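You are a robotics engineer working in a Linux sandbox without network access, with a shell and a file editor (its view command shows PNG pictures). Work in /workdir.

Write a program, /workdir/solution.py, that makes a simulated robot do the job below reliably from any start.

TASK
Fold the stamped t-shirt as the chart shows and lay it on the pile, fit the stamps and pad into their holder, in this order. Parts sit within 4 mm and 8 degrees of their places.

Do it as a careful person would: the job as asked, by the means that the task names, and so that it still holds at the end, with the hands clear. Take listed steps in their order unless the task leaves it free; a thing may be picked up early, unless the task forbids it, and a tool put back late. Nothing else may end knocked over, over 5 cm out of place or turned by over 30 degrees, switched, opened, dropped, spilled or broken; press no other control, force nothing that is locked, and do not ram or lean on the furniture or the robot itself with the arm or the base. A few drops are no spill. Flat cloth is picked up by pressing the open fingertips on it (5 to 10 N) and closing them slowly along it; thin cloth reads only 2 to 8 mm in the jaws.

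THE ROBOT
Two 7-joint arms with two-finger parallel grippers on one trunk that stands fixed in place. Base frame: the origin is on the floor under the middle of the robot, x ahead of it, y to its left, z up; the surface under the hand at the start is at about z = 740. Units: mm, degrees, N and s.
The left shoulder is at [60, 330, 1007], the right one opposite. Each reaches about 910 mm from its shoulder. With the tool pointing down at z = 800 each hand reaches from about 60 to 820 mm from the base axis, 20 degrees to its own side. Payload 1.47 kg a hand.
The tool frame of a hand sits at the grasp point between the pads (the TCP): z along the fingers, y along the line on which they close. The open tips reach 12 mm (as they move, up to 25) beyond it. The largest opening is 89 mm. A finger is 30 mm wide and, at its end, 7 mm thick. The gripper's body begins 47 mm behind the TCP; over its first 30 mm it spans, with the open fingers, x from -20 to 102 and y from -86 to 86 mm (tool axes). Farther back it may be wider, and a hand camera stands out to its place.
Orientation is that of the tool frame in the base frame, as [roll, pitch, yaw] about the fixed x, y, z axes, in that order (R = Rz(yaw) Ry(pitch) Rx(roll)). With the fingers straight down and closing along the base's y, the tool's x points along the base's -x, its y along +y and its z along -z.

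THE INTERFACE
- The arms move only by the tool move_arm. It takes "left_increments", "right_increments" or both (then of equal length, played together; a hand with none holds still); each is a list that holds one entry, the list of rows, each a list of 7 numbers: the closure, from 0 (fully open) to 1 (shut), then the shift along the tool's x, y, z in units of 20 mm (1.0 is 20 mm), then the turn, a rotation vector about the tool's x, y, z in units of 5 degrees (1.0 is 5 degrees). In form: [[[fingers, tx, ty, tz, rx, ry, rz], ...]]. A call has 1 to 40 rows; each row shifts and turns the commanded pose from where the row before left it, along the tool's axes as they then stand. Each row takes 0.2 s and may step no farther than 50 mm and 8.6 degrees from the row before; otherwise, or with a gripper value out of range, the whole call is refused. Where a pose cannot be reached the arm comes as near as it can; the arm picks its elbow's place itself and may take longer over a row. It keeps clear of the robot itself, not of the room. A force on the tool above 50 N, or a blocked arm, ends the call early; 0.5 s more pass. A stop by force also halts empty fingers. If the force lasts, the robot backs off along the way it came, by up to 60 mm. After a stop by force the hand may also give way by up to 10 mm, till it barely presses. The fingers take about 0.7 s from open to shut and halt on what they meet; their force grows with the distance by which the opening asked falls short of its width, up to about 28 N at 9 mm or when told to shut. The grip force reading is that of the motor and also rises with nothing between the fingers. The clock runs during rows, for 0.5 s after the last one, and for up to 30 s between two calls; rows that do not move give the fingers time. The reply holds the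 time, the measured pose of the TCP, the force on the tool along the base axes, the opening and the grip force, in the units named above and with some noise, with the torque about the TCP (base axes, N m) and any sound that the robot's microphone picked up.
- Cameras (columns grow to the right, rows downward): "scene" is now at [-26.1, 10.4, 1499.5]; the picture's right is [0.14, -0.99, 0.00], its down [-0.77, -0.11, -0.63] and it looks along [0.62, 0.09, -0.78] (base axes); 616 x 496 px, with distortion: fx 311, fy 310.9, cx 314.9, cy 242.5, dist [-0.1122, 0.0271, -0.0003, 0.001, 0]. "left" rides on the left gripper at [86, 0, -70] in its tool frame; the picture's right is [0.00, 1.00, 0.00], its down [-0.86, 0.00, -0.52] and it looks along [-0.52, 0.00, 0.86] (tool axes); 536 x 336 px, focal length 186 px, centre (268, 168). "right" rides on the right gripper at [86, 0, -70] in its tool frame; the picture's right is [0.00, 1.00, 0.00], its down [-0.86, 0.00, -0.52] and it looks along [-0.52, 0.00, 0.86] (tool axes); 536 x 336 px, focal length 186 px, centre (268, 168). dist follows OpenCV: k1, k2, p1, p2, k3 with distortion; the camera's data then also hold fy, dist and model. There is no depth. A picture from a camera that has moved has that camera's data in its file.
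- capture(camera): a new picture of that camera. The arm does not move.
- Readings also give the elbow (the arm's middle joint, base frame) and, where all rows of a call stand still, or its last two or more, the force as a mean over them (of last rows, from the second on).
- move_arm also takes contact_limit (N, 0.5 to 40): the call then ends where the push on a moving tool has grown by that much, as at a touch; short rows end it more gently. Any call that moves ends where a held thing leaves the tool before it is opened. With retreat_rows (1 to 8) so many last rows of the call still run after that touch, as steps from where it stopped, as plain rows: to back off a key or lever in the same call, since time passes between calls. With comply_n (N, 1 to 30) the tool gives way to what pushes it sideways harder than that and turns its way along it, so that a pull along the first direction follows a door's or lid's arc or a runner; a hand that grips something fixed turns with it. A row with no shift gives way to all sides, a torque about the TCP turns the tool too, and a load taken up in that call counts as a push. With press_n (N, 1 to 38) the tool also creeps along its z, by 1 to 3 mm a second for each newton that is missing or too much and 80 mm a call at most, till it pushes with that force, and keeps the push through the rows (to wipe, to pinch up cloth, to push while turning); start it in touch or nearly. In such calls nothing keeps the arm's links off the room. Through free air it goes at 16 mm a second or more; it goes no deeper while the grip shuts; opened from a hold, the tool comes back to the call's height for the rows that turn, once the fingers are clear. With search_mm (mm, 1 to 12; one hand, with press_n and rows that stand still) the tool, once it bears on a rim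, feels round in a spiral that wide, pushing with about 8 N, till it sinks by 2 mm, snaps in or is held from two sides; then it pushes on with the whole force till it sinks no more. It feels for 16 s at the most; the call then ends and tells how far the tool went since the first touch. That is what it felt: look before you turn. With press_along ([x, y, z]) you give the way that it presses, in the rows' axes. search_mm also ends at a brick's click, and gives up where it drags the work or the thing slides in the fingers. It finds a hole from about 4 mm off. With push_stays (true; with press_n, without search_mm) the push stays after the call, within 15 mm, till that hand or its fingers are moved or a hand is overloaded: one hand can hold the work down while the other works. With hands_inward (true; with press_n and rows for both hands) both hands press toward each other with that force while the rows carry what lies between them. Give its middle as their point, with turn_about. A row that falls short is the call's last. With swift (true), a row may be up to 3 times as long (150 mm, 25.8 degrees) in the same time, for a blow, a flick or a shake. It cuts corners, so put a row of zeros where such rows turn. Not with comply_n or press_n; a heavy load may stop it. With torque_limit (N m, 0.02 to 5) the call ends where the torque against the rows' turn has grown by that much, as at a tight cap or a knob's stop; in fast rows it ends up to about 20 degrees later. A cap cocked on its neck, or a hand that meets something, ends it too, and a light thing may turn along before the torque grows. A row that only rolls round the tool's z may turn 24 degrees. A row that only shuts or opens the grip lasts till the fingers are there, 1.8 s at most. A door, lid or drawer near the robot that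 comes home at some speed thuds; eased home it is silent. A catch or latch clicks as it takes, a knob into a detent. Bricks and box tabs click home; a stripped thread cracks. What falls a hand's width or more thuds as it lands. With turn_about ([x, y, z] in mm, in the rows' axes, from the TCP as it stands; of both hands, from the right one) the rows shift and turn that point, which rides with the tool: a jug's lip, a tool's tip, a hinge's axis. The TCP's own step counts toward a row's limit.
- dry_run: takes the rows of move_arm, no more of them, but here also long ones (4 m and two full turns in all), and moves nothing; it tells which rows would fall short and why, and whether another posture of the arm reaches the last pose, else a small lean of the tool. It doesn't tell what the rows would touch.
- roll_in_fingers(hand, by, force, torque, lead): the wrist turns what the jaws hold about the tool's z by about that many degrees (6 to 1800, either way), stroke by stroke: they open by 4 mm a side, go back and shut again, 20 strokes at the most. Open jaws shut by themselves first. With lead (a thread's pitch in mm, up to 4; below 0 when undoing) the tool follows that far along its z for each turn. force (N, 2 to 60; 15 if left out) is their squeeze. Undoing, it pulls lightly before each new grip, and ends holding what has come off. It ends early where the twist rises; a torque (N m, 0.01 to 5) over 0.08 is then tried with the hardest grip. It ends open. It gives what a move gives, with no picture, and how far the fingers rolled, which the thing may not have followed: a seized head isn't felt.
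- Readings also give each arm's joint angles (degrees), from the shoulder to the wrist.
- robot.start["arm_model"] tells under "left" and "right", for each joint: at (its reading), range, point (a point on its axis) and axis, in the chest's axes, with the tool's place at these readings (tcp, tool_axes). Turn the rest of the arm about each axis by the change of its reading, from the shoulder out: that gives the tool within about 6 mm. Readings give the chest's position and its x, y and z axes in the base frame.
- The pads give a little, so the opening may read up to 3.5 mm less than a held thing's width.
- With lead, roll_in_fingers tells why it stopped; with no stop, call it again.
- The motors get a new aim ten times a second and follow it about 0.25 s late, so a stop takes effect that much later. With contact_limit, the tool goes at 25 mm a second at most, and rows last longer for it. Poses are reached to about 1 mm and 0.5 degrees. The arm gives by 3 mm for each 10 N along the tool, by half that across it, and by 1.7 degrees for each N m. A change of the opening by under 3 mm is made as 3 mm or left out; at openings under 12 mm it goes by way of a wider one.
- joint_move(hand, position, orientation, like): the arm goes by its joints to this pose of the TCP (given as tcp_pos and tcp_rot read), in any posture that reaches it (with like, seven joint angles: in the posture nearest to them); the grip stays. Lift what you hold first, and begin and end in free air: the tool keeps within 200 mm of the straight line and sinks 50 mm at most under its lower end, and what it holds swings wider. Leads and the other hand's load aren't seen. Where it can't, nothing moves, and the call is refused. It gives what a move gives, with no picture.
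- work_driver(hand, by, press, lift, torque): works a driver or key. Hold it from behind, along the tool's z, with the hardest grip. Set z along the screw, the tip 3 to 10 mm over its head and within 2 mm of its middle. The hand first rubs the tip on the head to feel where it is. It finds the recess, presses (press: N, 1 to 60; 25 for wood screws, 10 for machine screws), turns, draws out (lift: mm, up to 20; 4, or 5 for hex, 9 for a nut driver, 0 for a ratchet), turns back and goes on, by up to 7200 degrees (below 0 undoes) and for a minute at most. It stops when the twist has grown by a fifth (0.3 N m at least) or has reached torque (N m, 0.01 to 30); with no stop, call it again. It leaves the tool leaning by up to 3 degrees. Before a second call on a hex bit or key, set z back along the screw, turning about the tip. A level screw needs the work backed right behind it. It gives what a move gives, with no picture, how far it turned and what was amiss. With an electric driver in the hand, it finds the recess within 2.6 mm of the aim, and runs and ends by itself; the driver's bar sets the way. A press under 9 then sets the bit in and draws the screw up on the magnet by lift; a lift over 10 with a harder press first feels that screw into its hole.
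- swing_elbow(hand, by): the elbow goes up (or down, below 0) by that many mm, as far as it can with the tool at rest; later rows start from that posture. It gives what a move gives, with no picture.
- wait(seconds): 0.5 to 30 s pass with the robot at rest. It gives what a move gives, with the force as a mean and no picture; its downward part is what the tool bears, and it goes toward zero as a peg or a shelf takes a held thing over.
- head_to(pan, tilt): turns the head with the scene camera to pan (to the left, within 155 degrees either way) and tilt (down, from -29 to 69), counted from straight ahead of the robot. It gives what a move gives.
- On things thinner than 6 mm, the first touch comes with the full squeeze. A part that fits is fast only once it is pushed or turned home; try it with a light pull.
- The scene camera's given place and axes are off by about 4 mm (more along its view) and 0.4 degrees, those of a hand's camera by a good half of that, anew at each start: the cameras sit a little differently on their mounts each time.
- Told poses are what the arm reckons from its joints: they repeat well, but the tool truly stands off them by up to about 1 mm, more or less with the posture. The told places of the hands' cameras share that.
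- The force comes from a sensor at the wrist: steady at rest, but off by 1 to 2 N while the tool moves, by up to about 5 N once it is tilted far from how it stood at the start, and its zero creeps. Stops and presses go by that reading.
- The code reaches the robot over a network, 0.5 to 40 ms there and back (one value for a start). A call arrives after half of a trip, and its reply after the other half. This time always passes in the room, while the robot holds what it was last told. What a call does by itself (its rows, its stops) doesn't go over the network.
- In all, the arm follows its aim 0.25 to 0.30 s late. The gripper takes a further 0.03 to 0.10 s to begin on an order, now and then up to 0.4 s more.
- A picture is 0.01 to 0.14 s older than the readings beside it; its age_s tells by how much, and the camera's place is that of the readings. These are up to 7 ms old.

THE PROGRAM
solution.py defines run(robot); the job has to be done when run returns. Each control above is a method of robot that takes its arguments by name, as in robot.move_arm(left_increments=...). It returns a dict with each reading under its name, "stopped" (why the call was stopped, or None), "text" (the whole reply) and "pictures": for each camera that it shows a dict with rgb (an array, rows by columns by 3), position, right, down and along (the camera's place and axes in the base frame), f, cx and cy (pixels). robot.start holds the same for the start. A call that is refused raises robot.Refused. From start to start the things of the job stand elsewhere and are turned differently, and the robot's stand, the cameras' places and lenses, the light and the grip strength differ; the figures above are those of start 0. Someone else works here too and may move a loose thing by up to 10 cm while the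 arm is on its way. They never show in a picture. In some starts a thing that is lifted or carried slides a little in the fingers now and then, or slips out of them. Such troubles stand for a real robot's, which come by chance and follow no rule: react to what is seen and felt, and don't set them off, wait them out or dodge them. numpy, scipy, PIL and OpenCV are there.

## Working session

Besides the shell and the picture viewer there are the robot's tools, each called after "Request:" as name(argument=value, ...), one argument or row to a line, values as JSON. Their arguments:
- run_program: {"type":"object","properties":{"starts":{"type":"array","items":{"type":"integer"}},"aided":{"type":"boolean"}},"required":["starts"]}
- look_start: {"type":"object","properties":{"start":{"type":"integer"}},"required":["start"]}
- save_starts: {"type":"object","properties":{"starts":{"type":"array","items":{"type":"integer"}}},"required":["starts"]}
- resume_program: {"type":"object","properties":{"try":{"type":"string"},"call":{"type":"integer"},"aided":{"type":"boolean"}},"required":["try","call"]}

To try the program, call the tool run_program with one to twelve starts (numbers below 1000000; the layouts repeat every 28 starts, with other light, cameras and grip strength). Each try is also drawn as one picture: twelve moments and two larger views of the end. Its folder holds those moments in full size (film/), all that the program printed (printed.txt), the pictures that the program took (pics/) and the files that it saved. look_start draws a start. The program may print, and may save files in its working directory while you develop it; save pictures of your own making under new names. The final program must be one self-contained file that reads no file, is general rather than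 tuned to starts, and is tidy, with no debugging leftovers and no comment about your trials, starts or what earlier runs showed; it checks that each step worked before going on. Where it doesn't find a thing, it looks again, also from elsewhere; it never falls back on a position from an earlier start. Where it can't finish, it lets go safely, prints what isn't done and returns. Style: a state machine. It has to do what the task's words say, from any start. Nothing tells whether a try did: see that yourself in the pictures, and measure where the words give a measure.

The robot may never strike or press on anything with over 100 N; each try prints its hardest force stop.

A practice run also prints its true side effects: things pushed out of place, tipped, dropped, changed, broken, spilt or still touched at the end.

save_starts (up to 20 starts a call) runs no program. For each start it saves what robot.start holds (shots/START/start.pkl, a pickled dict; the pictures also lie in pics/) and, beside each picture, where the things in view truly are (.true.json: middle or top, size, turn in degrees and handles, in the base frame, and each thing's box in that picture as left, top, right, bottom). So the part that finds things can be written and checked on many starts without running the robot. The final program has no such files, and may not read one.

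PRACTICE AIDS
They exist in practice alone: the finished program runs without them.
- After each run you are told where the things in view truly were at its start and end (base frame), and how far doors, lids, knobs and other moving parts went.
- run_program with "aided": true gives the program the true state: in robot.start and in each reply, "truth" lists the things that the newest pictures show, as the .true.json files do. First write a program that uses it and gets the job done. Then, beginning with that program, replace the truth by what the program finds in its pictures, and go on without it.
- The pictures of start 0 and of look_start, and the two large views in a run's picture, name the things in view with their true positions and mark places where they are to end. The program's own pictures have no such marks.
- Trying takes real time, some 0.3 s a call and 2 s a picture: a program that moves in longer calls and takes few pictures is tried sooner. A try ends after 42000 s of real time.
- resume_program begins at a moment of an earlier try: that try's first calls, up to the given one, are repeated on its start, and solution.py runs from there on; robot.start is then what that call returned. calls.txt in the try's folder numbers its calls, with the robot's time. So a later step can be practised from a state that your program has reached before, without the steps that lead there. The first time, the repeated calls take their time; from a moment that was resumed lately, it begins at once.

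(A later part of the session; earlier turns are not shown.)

```bash
cd /workdir; ls -la . src dev tmp | head -120; cat build.sh; wc -l src/*.py; cat src/a_head.py src/b_arms.py
```

```text
.:
total 88
drwxr-xr-x 10 agent agent  4096 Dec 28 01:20 .
drwxr-xr-x 22 root  root   4096 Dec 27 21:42 ..
drwxr-xr-x  2 agent agent  4096 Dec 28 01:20 __pycache__
-rwxr-xr-x  1 agent agent   209 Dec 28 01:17 build.sh
drwxr-xr-x  2 agent agent  4096 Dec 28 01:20 dev
drwxr-xr-x  2 agent agent  4096 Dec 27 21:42 pics
drwxr-xr-x 35 agent agent  4096 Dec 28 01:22 runs
drwxr-xr-x 41 agent agent  4096 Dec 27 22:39 shots
-rw-r--r--  1 agent agent 33599 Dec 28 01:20 solution.py
drwxr-xr-x  2 agent agent  4096 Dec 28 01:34 src
drwxr-xr-x  3 agent agent  4096 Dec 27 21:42 start0
drwxr-xr-x  2 agent agent  4096 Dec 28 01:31 tmp

dev:
total 64
drwxr-xr-x  2 agent agent 4096 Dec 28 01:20 .
drwxr-xr-x 10 agent agent 4096 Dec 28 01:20 ..
-rw-r--r--  1 agent agent 7223 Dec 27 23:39 base.py
-rw-r--r--  1 agent agent 1005 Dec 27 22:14 e1.py
-rw-r--r--  1 agent agent  648 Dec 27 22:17 e2.py
-rw-r--r--  1 agent agent 2244 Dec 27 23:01 e3.py
-rw-r--r--  1 agent agent 6546 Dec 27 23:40 e4.py
-rw-r--r--  1 agent agent  560 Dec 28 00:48 e5.py
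-rw-r--r--  1 agent agent  869 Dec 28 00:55 e6.py
-rw-r--r--  1 agent agent 1939 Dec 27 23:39 fake.py
-rw-r--r--  1 agent agent 2384 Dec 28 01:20 g1.py
-rw-r--r--  1 agent agent 1511 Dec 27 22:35 ik.py
-rw-r--r--  1 agent agent 2296 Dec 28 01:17 lib.py
-rw-r--r--  1 agent agent 1726 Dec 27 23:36 view.py

src:
total 76
drwxr-xr-x  2 agent agent  4096 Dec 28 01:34 .
drwxr-xr-x 10 agent agent  4096 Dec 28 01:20 ..
-rw-r--r--  1 agent agent  4946 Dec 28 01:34 a_head.py
-rw-r--r--  1 agent agent  9874 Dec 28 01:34 b_arms.py
-rw-r--r--  1 agent agent 15572 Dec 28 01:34 c_vision.py
-rw-r--r--  1 agent agent  3222 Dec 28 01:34 d_table.py
-rw-r--r--  1 agent agent  4143 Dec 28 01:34 e_cloth.py
-rw-r--r--  1 agent agent  6919 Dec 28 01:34 f_scene.py
-rw-r--r--  1 agent agent 10070 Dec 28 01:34 g_carry.py

tmp:
total 16768
drwxr-xr-x  2 agent agent    4096 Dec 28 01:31 .
drwxr-xr-x 10 agent agent    4096 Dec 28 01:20 ..
-rw-r--r--  1 agent agent 2048493 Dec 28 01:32 a.png
-rw-r--r--  1 agent agent 1764884 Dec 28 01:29 b.png
-rw-r--r--  1 agent agent 1497505 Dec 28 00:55 c.png
-rw-r--r--  1 agent agent    2495 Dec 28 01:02 col.py
-rw-r--r--  1 agent agent     817 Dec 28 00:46 crop.py
-rw-r--r--  1 agent agent     819 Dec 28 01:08 h.py
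-rw-r--r--  1 agent agent     559 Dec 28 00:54 lay.py
-rw-r--r--  1 agent agent 2582575 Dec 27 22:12 m0.png
-rw-r--r--  1 agent agent 2563054 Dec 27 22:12 m12.png
-rw-r--r--  1 agent agent 2448180 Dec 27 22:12 m18.png
-rw-r--r--  1 agent agent 1674222 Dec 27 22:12 m24.png
-rw-r--r--  1 agent agent 2507306 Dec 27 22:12 m6.png
-rw-r--r--  1 agent agent     953 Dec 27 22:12 mont.py
-rw-r--r--  1 agent agent     326 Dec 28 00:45 pick.py
-rw-r--r--  1 agent agent     666 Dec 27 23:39 t.py
-rw-r--r--  1 agent agent    1012 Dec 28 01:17 t1.py
-rw-r--r--  1 agent agent     632 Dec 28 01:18 t2.py
-rw-r--r--  1 agent agent     682 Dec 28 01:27 t3.py
-rw-r--r--  1 agent agent    1666 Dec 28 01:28 t4.py
-rw-r--r--  1 agent agent     905 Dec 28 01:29 t5.py
-rw-r--r--  1 agent agent    1756 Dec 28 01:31 t6.py
-rw-r--r--  1 agent agent     560 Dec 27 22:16 tile.py
-rw-r--r--  1 agent agent    1438 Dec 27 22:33 top.py
#!/bin/sh
# build.sh [dbg file]: joins src/ into solution.py (a dbg file is appended for practice runs)
cd /workdir; cat src/[a-z]_*.py $1 > solution.py; python3 -m py_compile solution.py && wc -l solution.py
  155 src/a_head.py
  216 src/b_arms.py
  316 src/c_vision.py
   69 src/d_table.py
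   94 src/e_cloth.py
  137 src/f_scene.py
  187 src/g_carry.py
 1174 total
"""Fold the stamped t-shirt onto its pile, then fit the stamps and the ink pad into their holder.

The shirt needs both hands, so it is folded in a work zone that both arms reach. Whatever stands
in that zone is set aside first. The pile is drawn up to the folded shirt and pushed back with it.
Units are mm, degrees and N, in the base frame.
"""
import itertools
import math
from dataclasses import dataclass, field, replace
from enum import Enum
from functools import cached_property

import cv2
import numpy as np
from scipy import ndimage, optimize
from scipy.spatial.transform import Rotation

TABLE = 740.0
LEFT, RIGHT = HANDS = ('left', 'right')
SIDE = {LEFT: 1, RIGHT: -1}
OTHER = {LEFT: RIGHT, RIGHT: LEFT}


class Trouble(Exception):
    """A step did not work."""


# ---------------------------------------------------------------- plane geometry

def heading(angle):
    return np.array([math.cos(math.radians(angle)), math.sin(math.radians(angle))])


def bearing(vector):
    return math.degrees(math.atan2(vector[1], vector[0]))


def length(vector):
    return float(np.linalg.norm(vector))


def unit(vector):
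    return np.asarray(vector, float) / max(length(vector), 1e-9)


def wrap(angle, period=360.0):
    return (angle + period / 2) % period - period / 2


def raised(xy, z):
    """Points of the plane, put at height z."""
    xy = np.asarray(xy, float)
    return np.concatenate([xy, np.broadcast_to(z, xy.shape[:-1])[..., None]], axis=-1)


@dataclass(frozen=True)
class Frame:
    """A place on the table: u runs along its angle, v to the left of that."""
    origin: np.ndarray
    angle: float = 0.0

    @property
    def u(self):
        return heading(self.angle)

    @property
    def v(self):
        return heading(self.angle + 90)

    def at(self, local):
        return self.origin + np.asarray(local, float) @ np.array([self.u, self.v])

    def local(self, xy):
        return (np.asarray(xy, float) - self.origin) @ np.array([self.u, self.v]).T

    def shifted(self, local, turn=0.0):
        return Frame(self.at(local), self.angle + turn)


def rectangle(along, across):
    return np.array([[1, -1], [1, 1], [-1, 1], [-1, -1]]) * [along / 2, across / 2]


def regular(sides, flats):
    radius = flats / 2 / math.cos(math.pi / sides)
    return np.array([radius * heading(360 * (k + 0.5) / sides) for k in range(sides)])


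def edge_samples(outline, spacing):
    """Points along a counter-clockwise outline, with their outward normals."""
    points, normals = [], []
    for start, end in zip(outline, np.roll(outline, -1, axis=0)):
        count = max(1, round(length(end - start) / spacing))
        points += [start + (end - start) * (k + 0.5) / count for k in range(count)]
        normals += [heading(bearing(end - start) - 90)] * count
    return np.array(points), np.array(normals)


def gap_to(outline, points):
    """The least distance of these points from a polygon; below 0 inside it."""
    polygon = np.float32(outline)
    return min(-cv2.pointPolygonTest(polygon, (float(x), float(y)), True) for x, y in points)


# ---------------------------------------------------------------- the things of the job

@dataclass(frozen=True, eq=False)
class Shape:
    """An upright prism. A grip is (angle of the closing line, width, middle)."""
    name: str
    outline: np.ndarray
    height: float
    period: int
    grips: tuple = ()
    well: tuple = ()


def grips_across(*widths):
    """Grips through the middle, on evenly spaced pairs of faces."""
    return tuple((180 * k / len(widths), width, (0, 0)) for k, width in enumerate(widths))


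SQUARE = Shape('square stamp', rectangle(37, 37), 28, 90, grips_across(37, 37), (0.5, 31.0))
ROUND = Shape('round stamp', regular(36, 40), 28, 60, grips_across(40, 40, 40), (-58.0, 31.0))
HEXAGON = Shape('hexagon stamp', regular(6, 39), 28, 60, grips_across(39, 39, 39), (-58.0, -28.7))
OBLONG = Shape('oblong stamp', rectangle(28, 50), 28, 180, grips_across(28, 50), (0.3, -27.5))
PAD = Shape('ink pad', rectangle(48, 70), 22, 180, grips_across(48, 70), (56.5, -0.6))
PARTS = (SQUARE, ROUND, HEXAGON, OBLONG, PAD)
HOLDER = Shape('holder', rectangle(180, 124), 17, 360, ((90, 73.5, (0.5, -25.2)),))
WELL_DEPTH = 9.0
WELL_PLAY = 1.0
PILE_LENGTH, PILE_WIDTH = 224.0, 186.0
PILE = Shape('pile', rectangle(PILE_LENGTH, PILE_WIDTH), 40, 360)
PRINT_MARKS = np.array([(u, v) for u in (0, -87) for v in (-66, -22, 22, 66)] + [(-45, v) for v in (-44, 0, 44)])
PLAIN_MARKS = np.array([(u, v) for u in (40, 70) for v in (-66, -22, 22, 66)])
HEM_WIDTH, SHIRT_LENGTH = 310.0, 430.0
CHART_HEIGHT, CHART_SLOPE = 265.0, 0.36


@dataclass(eq=False)
class Item:
    """A rigid thing and where it stands."""
    shape: Shape
    frame: Frame
    foot: float = TABLE

    @property
    def top(self):
        return raised(self.frame.origin, self.foot + self.shape.height)

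    @property
    def outline(self):
        return self.frame.at(self.shape.outline)


# ---------------------------------------------------------------- the arms

SHOULDER = {hand: np.array([60.0, 330.0 * SIDE[hand], 1007.0]) for hand in HANDS}
REST = {hand: np.array([170.0, 680.0 * SIDE[hand], 880.0]) for hand in HANDS}
WRIST_BACK, WRIST_ASIDE, WRIST_REACH = 247.0, 76.0, 634.0
FULL_OPENING = 88.7
TIP = 24.0
CAMERA = np.array([86.0, 0.0, -70.0 - TIP])
BODY = np.array([*itertools.product((-15, 15), (-30, 30), (0,)), *itertools.product((-20, 102), (-86, 86), (-71,)),
                 *itertools.product((115,), (-45, 45), (-94,)), *itertools.product((-45, 45), (-45, 45), (-130, -250))])


def tips_short(opening):
    """How far the fingertips draw back from their shut place at this opening."""
    swing = math.asin(max(opening / 2 - 8.9, 0) / 55)
    return max(TIP - (55 * math.cos(swing) - 30.0), 0.0)


@dataclass(frozen=True)
class Pose:
    """A hand, told by its shut fingertips.

    At yaw 0 the fingers close along y and the camera is on the robot's side. The lean is a level
    vector: the way in which the fingers point, and by how many degrees. An opening of None stays.
    """
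    point: np.ndarray
    yaw: float
    lean: np.ndarray = field(default_factory=lambda: np.zeros(2))
    opening: float = None

    @cached_property
    def axes(self):
        leaning = Rotation.from_rotvec([self.lean[1], -self.lean[0], 0], degrees=True)
        return (leaning * Rotation.from_euler('yz', [180, self.yaw], degrees=True)).as_matrix()

    @property
    def tcp(self):
        return self.point - TIP * self.axes[:, 2]

    def at(self, local):
        return self.point + np.asarray(local, float) @ self.axes.T

    def moved(self, shift, **changes):
        return replace(self, point=self.point + np.asarray(shift, float), **changes)

    def lifted(self, by, **changes):
        return self.moved([0, 0, by], **changes)

    def toward(self, goal, share):
        return Pose(self.point + (goal.point - self.point) * share, self.yaw + (goal.yaw - self.yaw) * share,
                    self.lean + (goal.lean - self.lean) * share, goal.opening)


def azimuth(hand, point):
    return bearing(point[:2] - SHOULDER[hand][:2])


def twist(hand, pose):
    """The roll of the wrist; its stops are near 0 and 360, with the camera toward the shoulder."""
    return (pose.yaw - azimuth(hand, pose.point)) % 360


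def in_reach(hand, pose):
    along = pose.axes[:, 2]
    wrist = pose.tcp - WRIST_BACK * along - SHOULDER[hand]
    return length(wrist - WRIST_ASIDE * unit(wrist - (wrist @ along) * along)) < WRIST_REACH


def stretched(hand, pose, way=None):
    """The pose, leaning as far as its reach needs: outward, or else along the given way."""
    way = heading(azimuth(hand, pose.point)) if way is None else way
    for angle in range(0, 60, 2):
        leaning = replace(pose, lean=pose.lean + angle * way)
        if in_reach(hand, leaning):
            break
    return leaning


def squarely(hand, pose):
    """The pose, leaning as far as its reach needs, but only so that both fingertips stay level."""
    way = heading(pose.yaw)
    return stretched(hand, pose, way if way @ heading(azimuth(hand, pose.point)) > 0 else -way)


def looking(hand, target, distance, yaw):
    """The pose in which the hand's camera has a target in the part of its picture that the fingers leave free."""
    pose = Pose(target, yaw, opening=FULL_OPENING)
    for _ in range(4):
        point = target - pose.axes @ (CAMERA + distance * unit([-0.27, 0, 1]))
        pose = stretched(hand, Pose(point, yaw, opening=FULL_OPENING))
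    return pose


class Arms:
    """Moves the hands through poses and keeps the newest readings."""

    def __init__(self, robot):
        self.robot = robot
        self.readings = robot.start
        self.asked = {hand: self.opening(hand) for hand in HANDS}

    def call(self, control, **arguments):
        try:
            self.readings = getattr(self.robot, control)(**arguments)
        except self.robot.Refused as refusal:
            self.readings = self.robot.wait(seconds=0.5)
            raise Trouble(f'{control} was refused: {refusal}') from refusal
        return self.readings['stopped']

    def opening(self, hand):
        return self.readings[hand + '_opening']

    def pose(self, hand):
        axes = Rotation.from_euler('xyz', self.readings[hand + '_tcp_rot'], degrees=True).as_matrix()
        point = np.array(self.readings[hand + '_tcp_pos']) + TIP * axes[:, 2]
        lean = unit(axes[:2, 2]) * math.degrees(math.acos(min(1.0, -axes[2, 2])))
        upright = Pose(point, 0, lean).axes.T @ axes
        yaw = -bearing(upright[:2, 0])
        rolled = azimuth(hand, point) + 180 + SIDE[hand] * self.readings[hand + '_joint angles'][6]
        return Pose(point, rolled + wrap(yaw - rolled), lean, self.asked[hand])

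    @staticmethod
    def next_pose(hand, last, goal):
        """The goal within reach, with its yaw on a way from the last pose that avoids the wrist's stops."""
        yaws = [azimuth(hand, goal.point) + roll for roll in twist(hand, goal) + np.array([-360, 0, 360])
                if -15 < roll < 375]
        return stretched(hand, replace(goal, yaw=min(yaws, key=lambda yaw: abs(yaw - last.yaw)),
                                       opening=last.opening if goal.opening is None else goal.opening))

    @staticmethod
    def rows(poses):
        rows = []
        for before, after in zip(poses, poses[1:]):
            axes = before.axes
            shift = axes.T @ (after.tcp - before.tcp) / 20
            turn = Rotation.from_matrix(axes.T @ after.axes).as_rotvec(degrees=True) / 5
            closure = np.clip(1 - after.opening / FULL_OPENING, 0, 1)
            rows.append([float(value) for value in (closure, *shift, *turn)])
        return rows

    @staticmethod
    def between(hand, last, goal, share, curved):
        """A pose on the straight way, or on a curve round the shoulder."""
        pose = last.toward(goal, share)
        if not curved:
            return pose
        centre = SHOULDER[hand][:2]
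        radius, angle = np.dot([1 - share, share], [(length(end.point[:2] - centre), azimuth(hand, end.point))
                                                    for end in (last, goal)])
        return replace(pose, point=raised(centre + radius * heading(angle), pose.point[2]))

    def follow(self, ways, step=45.0, turn=8.0, curved=False, **options):
        """Takes each hand through its poses, both in step. Tells why it stopped, or None."""
        paths = {hand: [self.pose(hand)] for hand in ways}
        for index in range(max(len(way) for way in ways.values())):
            legs = {hand: (path[-1], self.next_pose(hand, path[-1], ways[hand][min(index, len(ways[hand]) - 1)]))
                    for hand, path in paths.items()}
            count = max(math.ceil(max(length(goal.point - last.point) / step, 0.5,
                                      (abs(goal.yaw - last.yaw) + length(goal.lean - last.lean)) / turn))
                        for last, goal in legs.values())
            for hand, (last, goal) in legs.items():
                paths[hand] += [self.between(hand, last, goal, (k + 1) / count, curved) for k in range(count)]
        for first in range(0, max(len(path) for path in paths.values()) - 1, 40):
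            parts = {hand: path[first:first + 41] for hand, path in paths.items()}
            self.asked.update({hand: part[-1].opening for hand, part in parts.items()})
            stopped = self.call('move_arm', **options,
                                **{hand + '_increments': [self.rows(part)] for hand, part in parts.items()})
            if stopped:
                return stopped
        for hand, path in paths.items():
            if 'press_n' not in options and length(self.pose(hand).point - path[-1].point) > 25:
                return f'the {hand} hand fell short'
        return None

    def move(self, ways, **options):
        stopped = self.follow(ways, **options)
        if stopped:
            raise Trouble(stopped)

    def travel(self, goals, height=TABLE + 110):
        """Brings empty hands briskly to their goals, by way of a safe height."""
        ways = {}
        for hand, goal in goals.items():
            now = self.pose(hand)
            ways[hand] = [now.lifted(max(height - now.point[2], 0)), goal.lifted(max(height - goal.point[2], 0)), goal]
        self.move(ways, step=70, turn=18, curved=True, swift=True)

    def rest(self, *hands):
        """Takes hands out of the way and out of the head's view, with their wrists rolled as they are."""
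        goals = {}
        for hand in hands:
            now, point = self.pose(hand), REST[hand]
            if length(now.point - point) > 20:
                goals[hand] = Pose(point, azimuth(hand, point) + np.clip(now.yaw - azimuth(hand, now.point), 30, 330))
        if goals:
            self.travel(goals)

    def touch_down(self, hand, depth, force):
        """Lowers the hand until it meets something; tells whether it did."""
        return bool(self.follow({hand: [self.pose(hand).lifted(-depth)]}, step=4, contact_limit=force))

    def grip(self, hand, opening):
        self.move({hand: [replace(self.pose(hand), opening=opening)]})

    def let_go(self):
        """Sets down what the hands hold, opens them and lifts them clear."""
        for hand in HANDS:
            if self.asked[hand] == 0 and self.opening(hand) > 15:
                self.touch_down(hand, self.pose(hand).point[2] - TABLE, 4)
            if self.asked[hand] == 0:
                self.follow({hand: [replace(self.pose(hand), opening=min(self.opening(hand) + 16, FULL_OPENING))]})
        self.follow({hand: [self.pose(hand).lifted(max(TABLE + 110 - self.pose(hand).point[2], 0))] for hand in HANDS},
                    step=20)
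        self.follow({hand: [replace(self.pose(hand), opening=60)] * 3 for hand in HANDS})
```

```bash
cd /workdir; cat src/c_vision.py src/d_table.py
```

```text
# ---------------------------------------------------------------- pictures

FINGER_ROW = 190
MOUNT_ERROR = {'scene': (2.5, 2.5, 5.0, 0.3, 0.3, 0.3), **dict.fromkeys(HANDS, (1.5, 1.5, 2.5, 0.17, 0.17, 0.17))}


class Grid:
    """A raster in a frame: rows run along u, columns along v."""

    def __init__(self, low, high, cell, frame=Frame(np.zeros(2))):
        self.low, self.cell, self.frame = np.asarray(low, float), cell, frame
        self.us, self.vs = (np.arange(start, end, cell) for start, end in zip(low, high))
        self.shape = (len(self.us), len(self.vs))
        self.xy = frame.at(np.stack(np.meshgrid(self.us, self.vs, indexing='ij'), axis=-1))

    @classmethod
    def around(cls, centre, half, cell):
        return cls(centre - half, centre + half, cell)

    def index(self, xy):
        return (self.frame.local(xy) - self.low) / self.cell

    def read(self, image, xy):
        return ndimage.map_coordinates(image, np.moveaxis(self.index(xy), -1, 0), order=1, output=float)

    def fill(self, outline, margin=0.0):
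        mask = np.zeros(self.shape, np.uint8)
        cv2.fillPoly(mask, [np.int32(np.round(self.index(outline)[:, ::-1]))], 1)
        return self.grown(mask > 0, margin)

    def depth(self, mask):
        """How far each cell lies inside the mask."""
        return np.minimum(cv2.distanceTransform(np.uint8(mask), cv2.DIST_L2, 5), 1e4) * self.cell

    def grown(self, mask, radius):
        return self.depth(~mask) <= radius

    def closed(self, mask, radius):
        return self.depth(self.grown(mask, radius)) > radius

    def opened(self, mask, radius):
        return self.grown(self.depth(mask) > radius, radius)

    def area(self, image):
        return float(image.sum()) * self.cell ** 2

    def blur(self, image, width):
        return cv2.GaussianBlur(np.float32(image), (0, 0), width / self.cell)


def largest(mask):
    labels, count = ndimage.label(mask)
    return labels == 1 + np.argmax(np.bincount(labels.ravel())[1:]) if count else mask


def chroma(rgb):
    logs = np.log(rgb + 4)
    return np.stack([logs[..., 0] - logs[..., 1], logs[..., 2] - logs[..., 1]], axis=-1)


class View:
    """A picture with its camera. The mount is the camera's shift and turn, in its own axes."""

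    def __init__(self, camera, picture, mount, table_colour=None):
        self.camera, self.picture, self.table_colour = camera, picture, table_colour
        axes = np.array([picture['right'], picture['down'], picture['along']], float)
        self.position = np.array(picture['position'], float) + mount[:3] @ axes
        self.axes = Rotation.from_rotvec(mount[3:], degrees=True).as_matrix().T @ axes
        self.focal = np.array([picture['f'], picture.get('fy', picture['f'])])
        self.centre = np.array([picture['cx'], picture['cy']])
        self.dist = np.array(picture.get('dist', np.zeros(5)), float)

    def distort(self, rays):
        x, y = rays[..., 0], rays[..., 1]
        k1, k2, p1, p2, k3 = self.dist
        r2 = np.minimum(x * x + y * y, 2.5)
        scale = 1 + r2 * (k1 + r2 * (k2 + r2 * k3))
        return np.stack([x * scale + 2 * p1 * x * y + p2 * (r2 + 2 * x * x),
                         y * scale + 2 * p2 * x * y + p1 * (r2 + 2 * y * y)], axis=-1)

    def project(self, points):
        local = (points - self.position) @ self.axes.T
        return self.distort(local[..., :2] / np.maximum(local[..., 2:], 1.0)) * self.focal + self.centre

    def cast(self, pixels, z):
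        """Where the rays of these pixels meet the height z."""
        rays = seen = (pixels - self.centre) / self.focal
        for _ in range(12):
            rays = rays + seen - self.distort(rays)
        ways = raised(rays, 1.0) @ self.axes
        return self.position[:2] + ways[..., :2] * (z - self.position[2]) / ways[..., 2:]

    def carry_to(self, xy, z, other_z):
        """Where points at height z seem to lie if they are taken to be at another height."""
        nadir, eye = self.position[:2], self.position[2]
        return nadir + (xy - nadir) * (eye - other_z) / (eye - z)

    def silhouette(self, item, z, height=None):
        """The outline that an item covers in a top view at height z."""
        heights = (item.foot, item.foot + (height or item.shape.height))
        points = np.vstack([self.carry_to(item.outline, level, z) for level in heights])
        return cv2.convexHull(np.float32(points))[:, 0]

    def rectify(self, grid, z):
        """The picture laid onto the height z, and which cells of it were seen."""
        rgb = np.float32(self.picture['rgb'])
        pixels = np.float32(self.project(raised(grid.xy, z)))
        last_row = FINGER_ROW if self.camera in HANDS else rgb.shape[0] - 2
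        seen = (pixels > 1).all(axis=-1) & (pixels < [rgb.shape[1] - 2, last_row]).all(axis=-1)
        return cv2.remap(rgb, pixels, None, cv2.INTER_CUBIC, borderMode=cv2.BORDER_REPLICATE).clip(0), seen

    def pixel_size(self, point):
        return length(point - self.position) / self.focal[0]


class TopView:
    """A view laid onto one height, with its cells sorted by their colour against the table's green."""

    def __init__(self, view, grid, z):
        self.view, self.grid, self.z = view, grid, z
        rgb, self.seen = view.rectify(grid, z)
        rgb = grid.blur(rgb, 0.6 * view.pixel_size(raised(grid.xy.mean(axis=(0, 1)), z)))
        self.red, self.blue = np.moveaxis(chroma(rgb) - view.table_colour[:2], -1, 0)
        self.light = rgb[..., 1] / view.table_colour[2]
        lit = self.seen & (self.light > 0.22)
        self.green = lit & (self.red < 0.13) & (self.blue > -0.13)
        yellow = lit & (self.blue < -0.15) & (self.blue < -0.72 * self.red)
        yellow &= grid.grown(grid.depth(yellow) > 5, 12)
        self.cloth = yellow | ndimage.binary_fill_holes(grid.closed(yellow, 18)) & lit & ~self.green
        self.wood = lit & (self.red > 0.33) & ~self.cloth
        self.grey = lit & (self.red > 0.15) & (self.red < 0.33) & (np.abs(self.blue - 0.04) < 0.13)

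    def print_map(self):
        """How strongly each cell of the cloth is printed, from 0 to 1."""
        inner = self.grid.depth(self.cloth) > 9
        if not inner.any():
            return np.zeros(self.grid.shape)
        bluer = self.grid.blur(self.blue, 3) - np.percentile(self.blue[inner], 65) - 0.045
        redder = np.where(bluer > -0.09, self.grid.blur(self.red, 3) - np.median(self.red[inner]) - 0.05, 0)
        return np.clip(np.maximum(bluer, redder) / 0.06, 0, 1) * inner


def table_colour(view):
    """The chroma and the brightness of the table, as this camera shows them."""
    rgb, seen = view.rectify(Grid((380, -800), (800, 400), 6.0), TABLE)
    rgb = rgb[seen & (rgb[..., 1] > 40)]
    tones = chroma(rgb)
    greenest = np.median(tones[tones[:, 0] <= np.percentile(tones[:, 0], 30)], axis=0)
    table = np.linalg.norm(tones - greenest, axis=1) < 0.12
    return np.append(np.median(tones[table], axis=0), np.median(rgb[table, 1]))


class Eyes:
    """The three cameras. They are set true against each other on things that several of them have seen."""

    def __init__(self, arms):
        self.arms = arms
        self.mounts = {camera: np.zeros(6) for camera in MOUNT_ERROR}
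        self.colours = {camera: table_colour(View(camera, picture, self.mounts[camera]))
                        for camera, picture in arms.robot.start['pictures'].items()}
        self.sightings, self.trued = [], set()

    def look(self, camera):
        picture = self.arms.robot.capture(camera=camera)['pictures'][camera]
        if camera not in self.colours:
            self.colours[camera] = table_colour(View(camera, picture, self.mounts[camera]))
        return View(camera, picture, self.mounts[camera], self.colours[camera])

    def renewed(self, view):
        return View(view.camera, view.picture, self.mounts[view.camera], view.table_colour)

    def look_toward(self, xy):
        """A picture from the head, turned to a place on the table."""
        pan, tilt = bearing(xy + [120, 0]), 56.0
        if length(np.subtract(self.arms.readings['head pan, tilt'], [pan, tilt])) > 4:
            self.arms.call('head_to', pan=pan, tilt=tilt)
        return self.look('scene')

    def calibrate(self, sightings, trust):
        """Takes up sightings (view, item) of one thing at rest, and gives that thing where it best fits them."""
        item = sightings[-1][1]
        self.sightings.append((item.top[2], trust, [(view, view.project(seen.top)) for view, seen in sightings]))
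        spread = np.concatenate(list(MOUNT_ERROR.values()))

        def places(errors):
            mounts = dict(zip(MOUNT_ERROR, (errors * spread).reshape(3, 6)))
            return mounts, [np.array([View(view.camera, view.picture, mounts[view.camera]).cast(pixel, z)
                                      for view, pixel in views]) for z, _, views in self.sightings]

        def misfit(errors):
            return np.concatenate([errors] + [((seen - seen.mean(axis=0)) * weight).ravel()
                                              for seen, (_, weight, _) in zip(places(errors)[1], self.sightings)])

        self.mounts, found = places(optimize.least_squares(misfit, np.zeros(18), method='lm', max_nfev=40).x)
        return replace(item, frame=Frame(found[-1].mean(axis=0), item.frame.angle))


# ---------------------------------------------------------------- finding rigid things

def search(scores, frame, span, turn, step, radius):
    """The frame nearby that scores best, found from coarse to fine. The scores are for a frame and many shifts."""
    for _ in range(4):
        steps = np.arange(-math.ceil(span / step), math.ceil(span / step) + 1) * step
        shifts = np.array(list(itertools.product(steps, steps)))
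        turns = np.linspace(-turn, turn, 1 + 2 * math.ceil(turn / math.degrees(step / radius)))
        table = np.array([scores(frame.shifted((0, 0), angle), shifts) for angle in turns])
        row, column = np.unravel_index(table.argmax(), table.shape)
        frame = Frame(frame.origin + shifts[column], frame.angle + turns[row])
        span, turn, step = step, min(turn, math.degrees(step / radius)), step / 2.9
    return frame, table.max()


def shape_edges(shape, spacing):
    """Points and normals of a shape's top edges, and how far the wall drops below each."""
    points, normals = edge_samples(shape.outline, spacing)
    drops = np.full(len(points), shape.height)
    for part in PARTS if shape is HOLDER else ():
        rim, outward = edge_samples(part.outline, spacing)
        points = np.vstack([points, rim + WELL_PLAY * outward + part.well])
        normals = np.vstack([normals, -outward])
        drops = np.append(drops, np.full(len(rim), WELL_DEPTH))
    return points, normals, drops


def fit(view, guess, span, turn):
    """Lays an item's edges onto those of the picture, near a guess. Gives the item and a score up to 1."""
    top = guess.top
    pixel = view.pixel_size(top)
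    radius = np.linalg.norm(guess.shape.outline, axis=1).max()
    grid = Grid.around(top[:2], radius + span + 40, max(pixel / 2, radius / 150))
    rgb, seen = view.rectify(grid, top[2])
    red, green, blue = np.moveaxis(grid.blur(rgb, 0.5 * pixel) / view.table_colour[2], -1, 0)
    tones = np.array([(red + green + blue) / 4, 2 * (red - green), 2 * (blue - green)])
    du, dv = np.gradient(tones * pixel / grid.blur(green + 0.3, 8 * pixel), grid.cell, axis=(1, 2))
    seen = grid.depth(seen) > 2 * pixel
    maps = [(a * b).sum(axis=0) * seen for a, b in ((du, du), (du, dv), (dv, dv))]
    points, normals, drops = shape_edges(guess.shape, max(radius / 12, 3.0))

    def scores(frame, shifts):
        rims, outward = frame.at(points), Frame(np.zeros(2), frame.angle).at(normals)
        walls = (drops > 0) & (((view.position[:2] - rims) * outward).sum(axis=1) > 0)
        feet = view.carry_to(rims[walls], top[2] - drops[walls, None], top[2])
        places, (nu, nv) = np.vstack([rims, feet]), np.vstack([outward, outward[walls]]).T
        uu, uv, vv = (grid.read(image, places + shifts[:, None]) for image in maps)
        edge = np.sqrt(np.maximum(nu * nu * uu + 2 * nu * nv * uv + nv * nv * vv, 0))
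        weights = np.append(np.ones(len(rims)), np.full(len(feet), 0.4))
        return (edge / (edge + 0.2)) @ weights / max(grid.read(seen, places) @ weights, 0.6 * weights.sum())

    frame, score = search(scores, guess.frame, span, turn, max(1.6 * pixel, span / 7), radius)
    return replace(guess, frame=frame), score


def best_rectangle(grid, inside, size):
    """The frame of the rectangle that holds most of a map and has least of it round its rim."""
    reach = length(size) / 2 + 20
    stencil = Grid.around(np.zeros(2), math.ceil(reach / grid.cell) * grid.cell, grid.cell)
    best = (-np.inf, None)
    for angle in range(-90, 90, 6):
        beyond = (np.abs(Frame(np.zeros(2), angle).local(stencil.xy)) - np.divide(size, 2)).max(axis=-1)
        kernel = np.float32((beyond < 0) - 0.7 * ((beyond >= 0) & (beyond < 20))) / (beyond < 0).sum()
        match = cv2.filter2D(np.float32(inside), -1, kernel, borderType=cv2.BORDER_CONSTANT)
        if match.max() > best[0]:
            best = (match.max(), Frame(grid.xy[np.unravel_index(match.argmax(), match.shape)], angle))
    return best


def find_holder(view, grid, foot=TABLE):
    top = TopView(view, grid, foot + HOLDER.height)
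    wood = ndimage.binary_fill_holes(top.wood & (top.light < 1.3)) & ~top.green
    share, frame = best_rectangle(grid, wood, (184, 128))
    if share < 0.35:
        return None
    item, score = max((fit(view, Item(HOLDER, frame.shifted((0, 0), turn), foot), 18, 9) for turn in (0, 180)),
                      key=lambda result: result[1])
    return item if score > 0.25 else None


def find_pile(view, grid, foot=TABLE):
    """The pile, told by the print on its top and the plain cloth toward the collar."""
    top = TopView(view, grid, foot + PILE.height)
    printed = top.print_map()
    _, frame = best_rectangle(grid, top.cloth + 4 * printed, (PILE_LENGTH, PILE_WIDTH))
    marks, plain = grid.blur(printed, 7), grid.blur(top.cloth * (1 - printed), 7)

    def scores(frame, shifts):
        return (grid.read(marks, frame.at(PRINT_MARKS) + shifts[:, None]).mean(axis=1)
                * grid.read(plain, frame.at(PLAIN_MARKS) + shifts[:, None]).mean(axis=1))

    frame, score = search(scores, frame, 48, 180, 12, 90)
    return Item(PILE, frame, foot) if score > 0.25 else None


def spots_of(grid, mask, radius):
    """The middles of the blobs in a mask that are at least this thick."""
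    depth, spots = grid.blur(grid.depth(mask), 4), []
    while depth.max() > radius and len(spots) < 12:
        spots.append(grid.xy[np.unravel_index(depth.argmax(), depth.shape)])
        depth[np.linalg.norm(grid.xy - spots[-1], axis=-1) < 36] = 0
    return spots


def labels_near(view, xy, foot, radius):
    """The middles of the blue labels that stamps and pad bear, the nearest first."""
    grid = Grid.around(xy, radius + 15, 1.0)
    top = TopView(view, grid, foot + 26)
    ink = top.seen & (top.light > 0.25) & (top.blue - 0.45 * np.abs(top.red - 0.4) > 0.07) & ~top.cloth
    labels = ndimage.binary_fill_holes(grid.grown(ink, 6))
    return sorted((spot for spot in spots_of(grid, labels, 6) if length(spot - xy) < radius),
                  key=lambda spot: length(spot - xy))


def identify(view, xy, shape, foot=TABLE):
    """How a shape would stand with its label at this place, and its score."""
    return fit(view, Item(shape, Frame(xy), foot), 6, shape.period / 2)


# ---------------------------------------------------------------- the table

ROOM = Grid((100, -1400), (1150, 900), 4.0)


@dataclass
class Table:
    """The green table, the chart on it and the bare part of the table beside it."""
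    front: float
    left: float
    right: float
    chart: Frame
    chart_width: float
    spare: np.ndarray

    @property
    def outline(self):
        return np.array([[self.front, self.left], [self.front, self.right],
                         [self.front + 680, self.right], [self.front + 680, self.left]])

    def room_ahead(self, y, half):
        """How far ahead the table is free of the chart, in a lane about this y."""
        foot = self.chart.at([(0, v) for v in np.linspace(-1, 1, 40) * self.chart_width / 2])
        return foot[np.abs(foot[:, 1] - y) < half, 0].min(initial=self.front + 560)

    def chart_gap(self, points):
        """The least distance of these points from the chart, which leans back."""
        ahead, aside = self.chart.local(points[:, :2]).T
        height = points[:, 2] - TABLE
        return np.max([CHART_SLOPE * height - ahead, np.abs(aside) - self.chart_width / 2,
                       height - CHART_HEIGHT], axis=0).min()

    def allows(self, hand, pose):
        return in_reach(hand, pose) and 8 < twist(hand, pose) < 352 and self.chart_gap(pose.at(BODY)) > 5

    def bare(self, grid):
        """The cells of a grid that lie on the table, before the chart or beside it."""
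        ahead, aside = np.moveaxis(self.chart.local(grid.xy), -1, 0)
        return grid.fill(self.outline, 40) & ((ahead < 70) | (np.abs(aside) > self.chart_width / 2 + 60))


def find_table(view):
    top = TopView(view, ROOM, TABLE)
    green = largest(ROOM.opened(top.green & (top.light > 0.45) | top.cloth & (ROOM.xy[..., 0] < 750), 10))
    xs, ys = ROOM.xy[..., 0], ROOM.xy[..., 1]
    columns = green.sum(axis=0) * ROOM.cell > 150
    if columns.sum() * ROOM.cell < 600:
        return None
    front = np.percentile(np.where(green, xs, np.inf).min(axis=0)[columns], 35)
    rows = (ROOM.us > front + 30) & (ROOM.us < front + 400)
    left = np.percentile(np.where(green, ys, -1e4).max(axis=1)[rows], 70)
    right = np.percentile(np.where(green, ys, 1e4).min(axis=1)[rows], 10)

    behind = (xs > front + 330) & (xs < front + 640) & (ys < left - 60) & (ys > right + 60)
    paper = behind & top.seen & (top.light > 1.2) & ~(top.green | top.cloth | top.wood)
    paper = largest(ROOM.opened(ROOM.closed(paper, 20), 12))
    if not paper.any():
        return None
    hull = cv2.approxPolyDP(cv2.convexHull(np.float32(ROOM.xy[paper])), 7, True)[:, 0].astype(float)
    start, end = max(zip(hull, np.roll(hull, -1, axis=0)),
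                     key=lambda edge: (edge[0] - edge[1])[1] - 2 * abs((edge[0] - edge[1])[0]))
    chart = Frame((start + end) / 2, bearing(start - end) - 90)

    beside = top.seen & (ys > left + 40) & (ys < left + 300) & (xs > front - 20) & (xs < front + 500)
    even = np.abs(ROOM.blur(top.light, 4) / ROOM.blur(top.light, 14) - 1) < 0.07
    spare = beside & even & (top.red > 0.13) & (top.red < 0.4) & (top.light > 0.6)
    return Table(front, left, right, chart, length(end - start) + 60, ROOM.opened(spare, 20))
```

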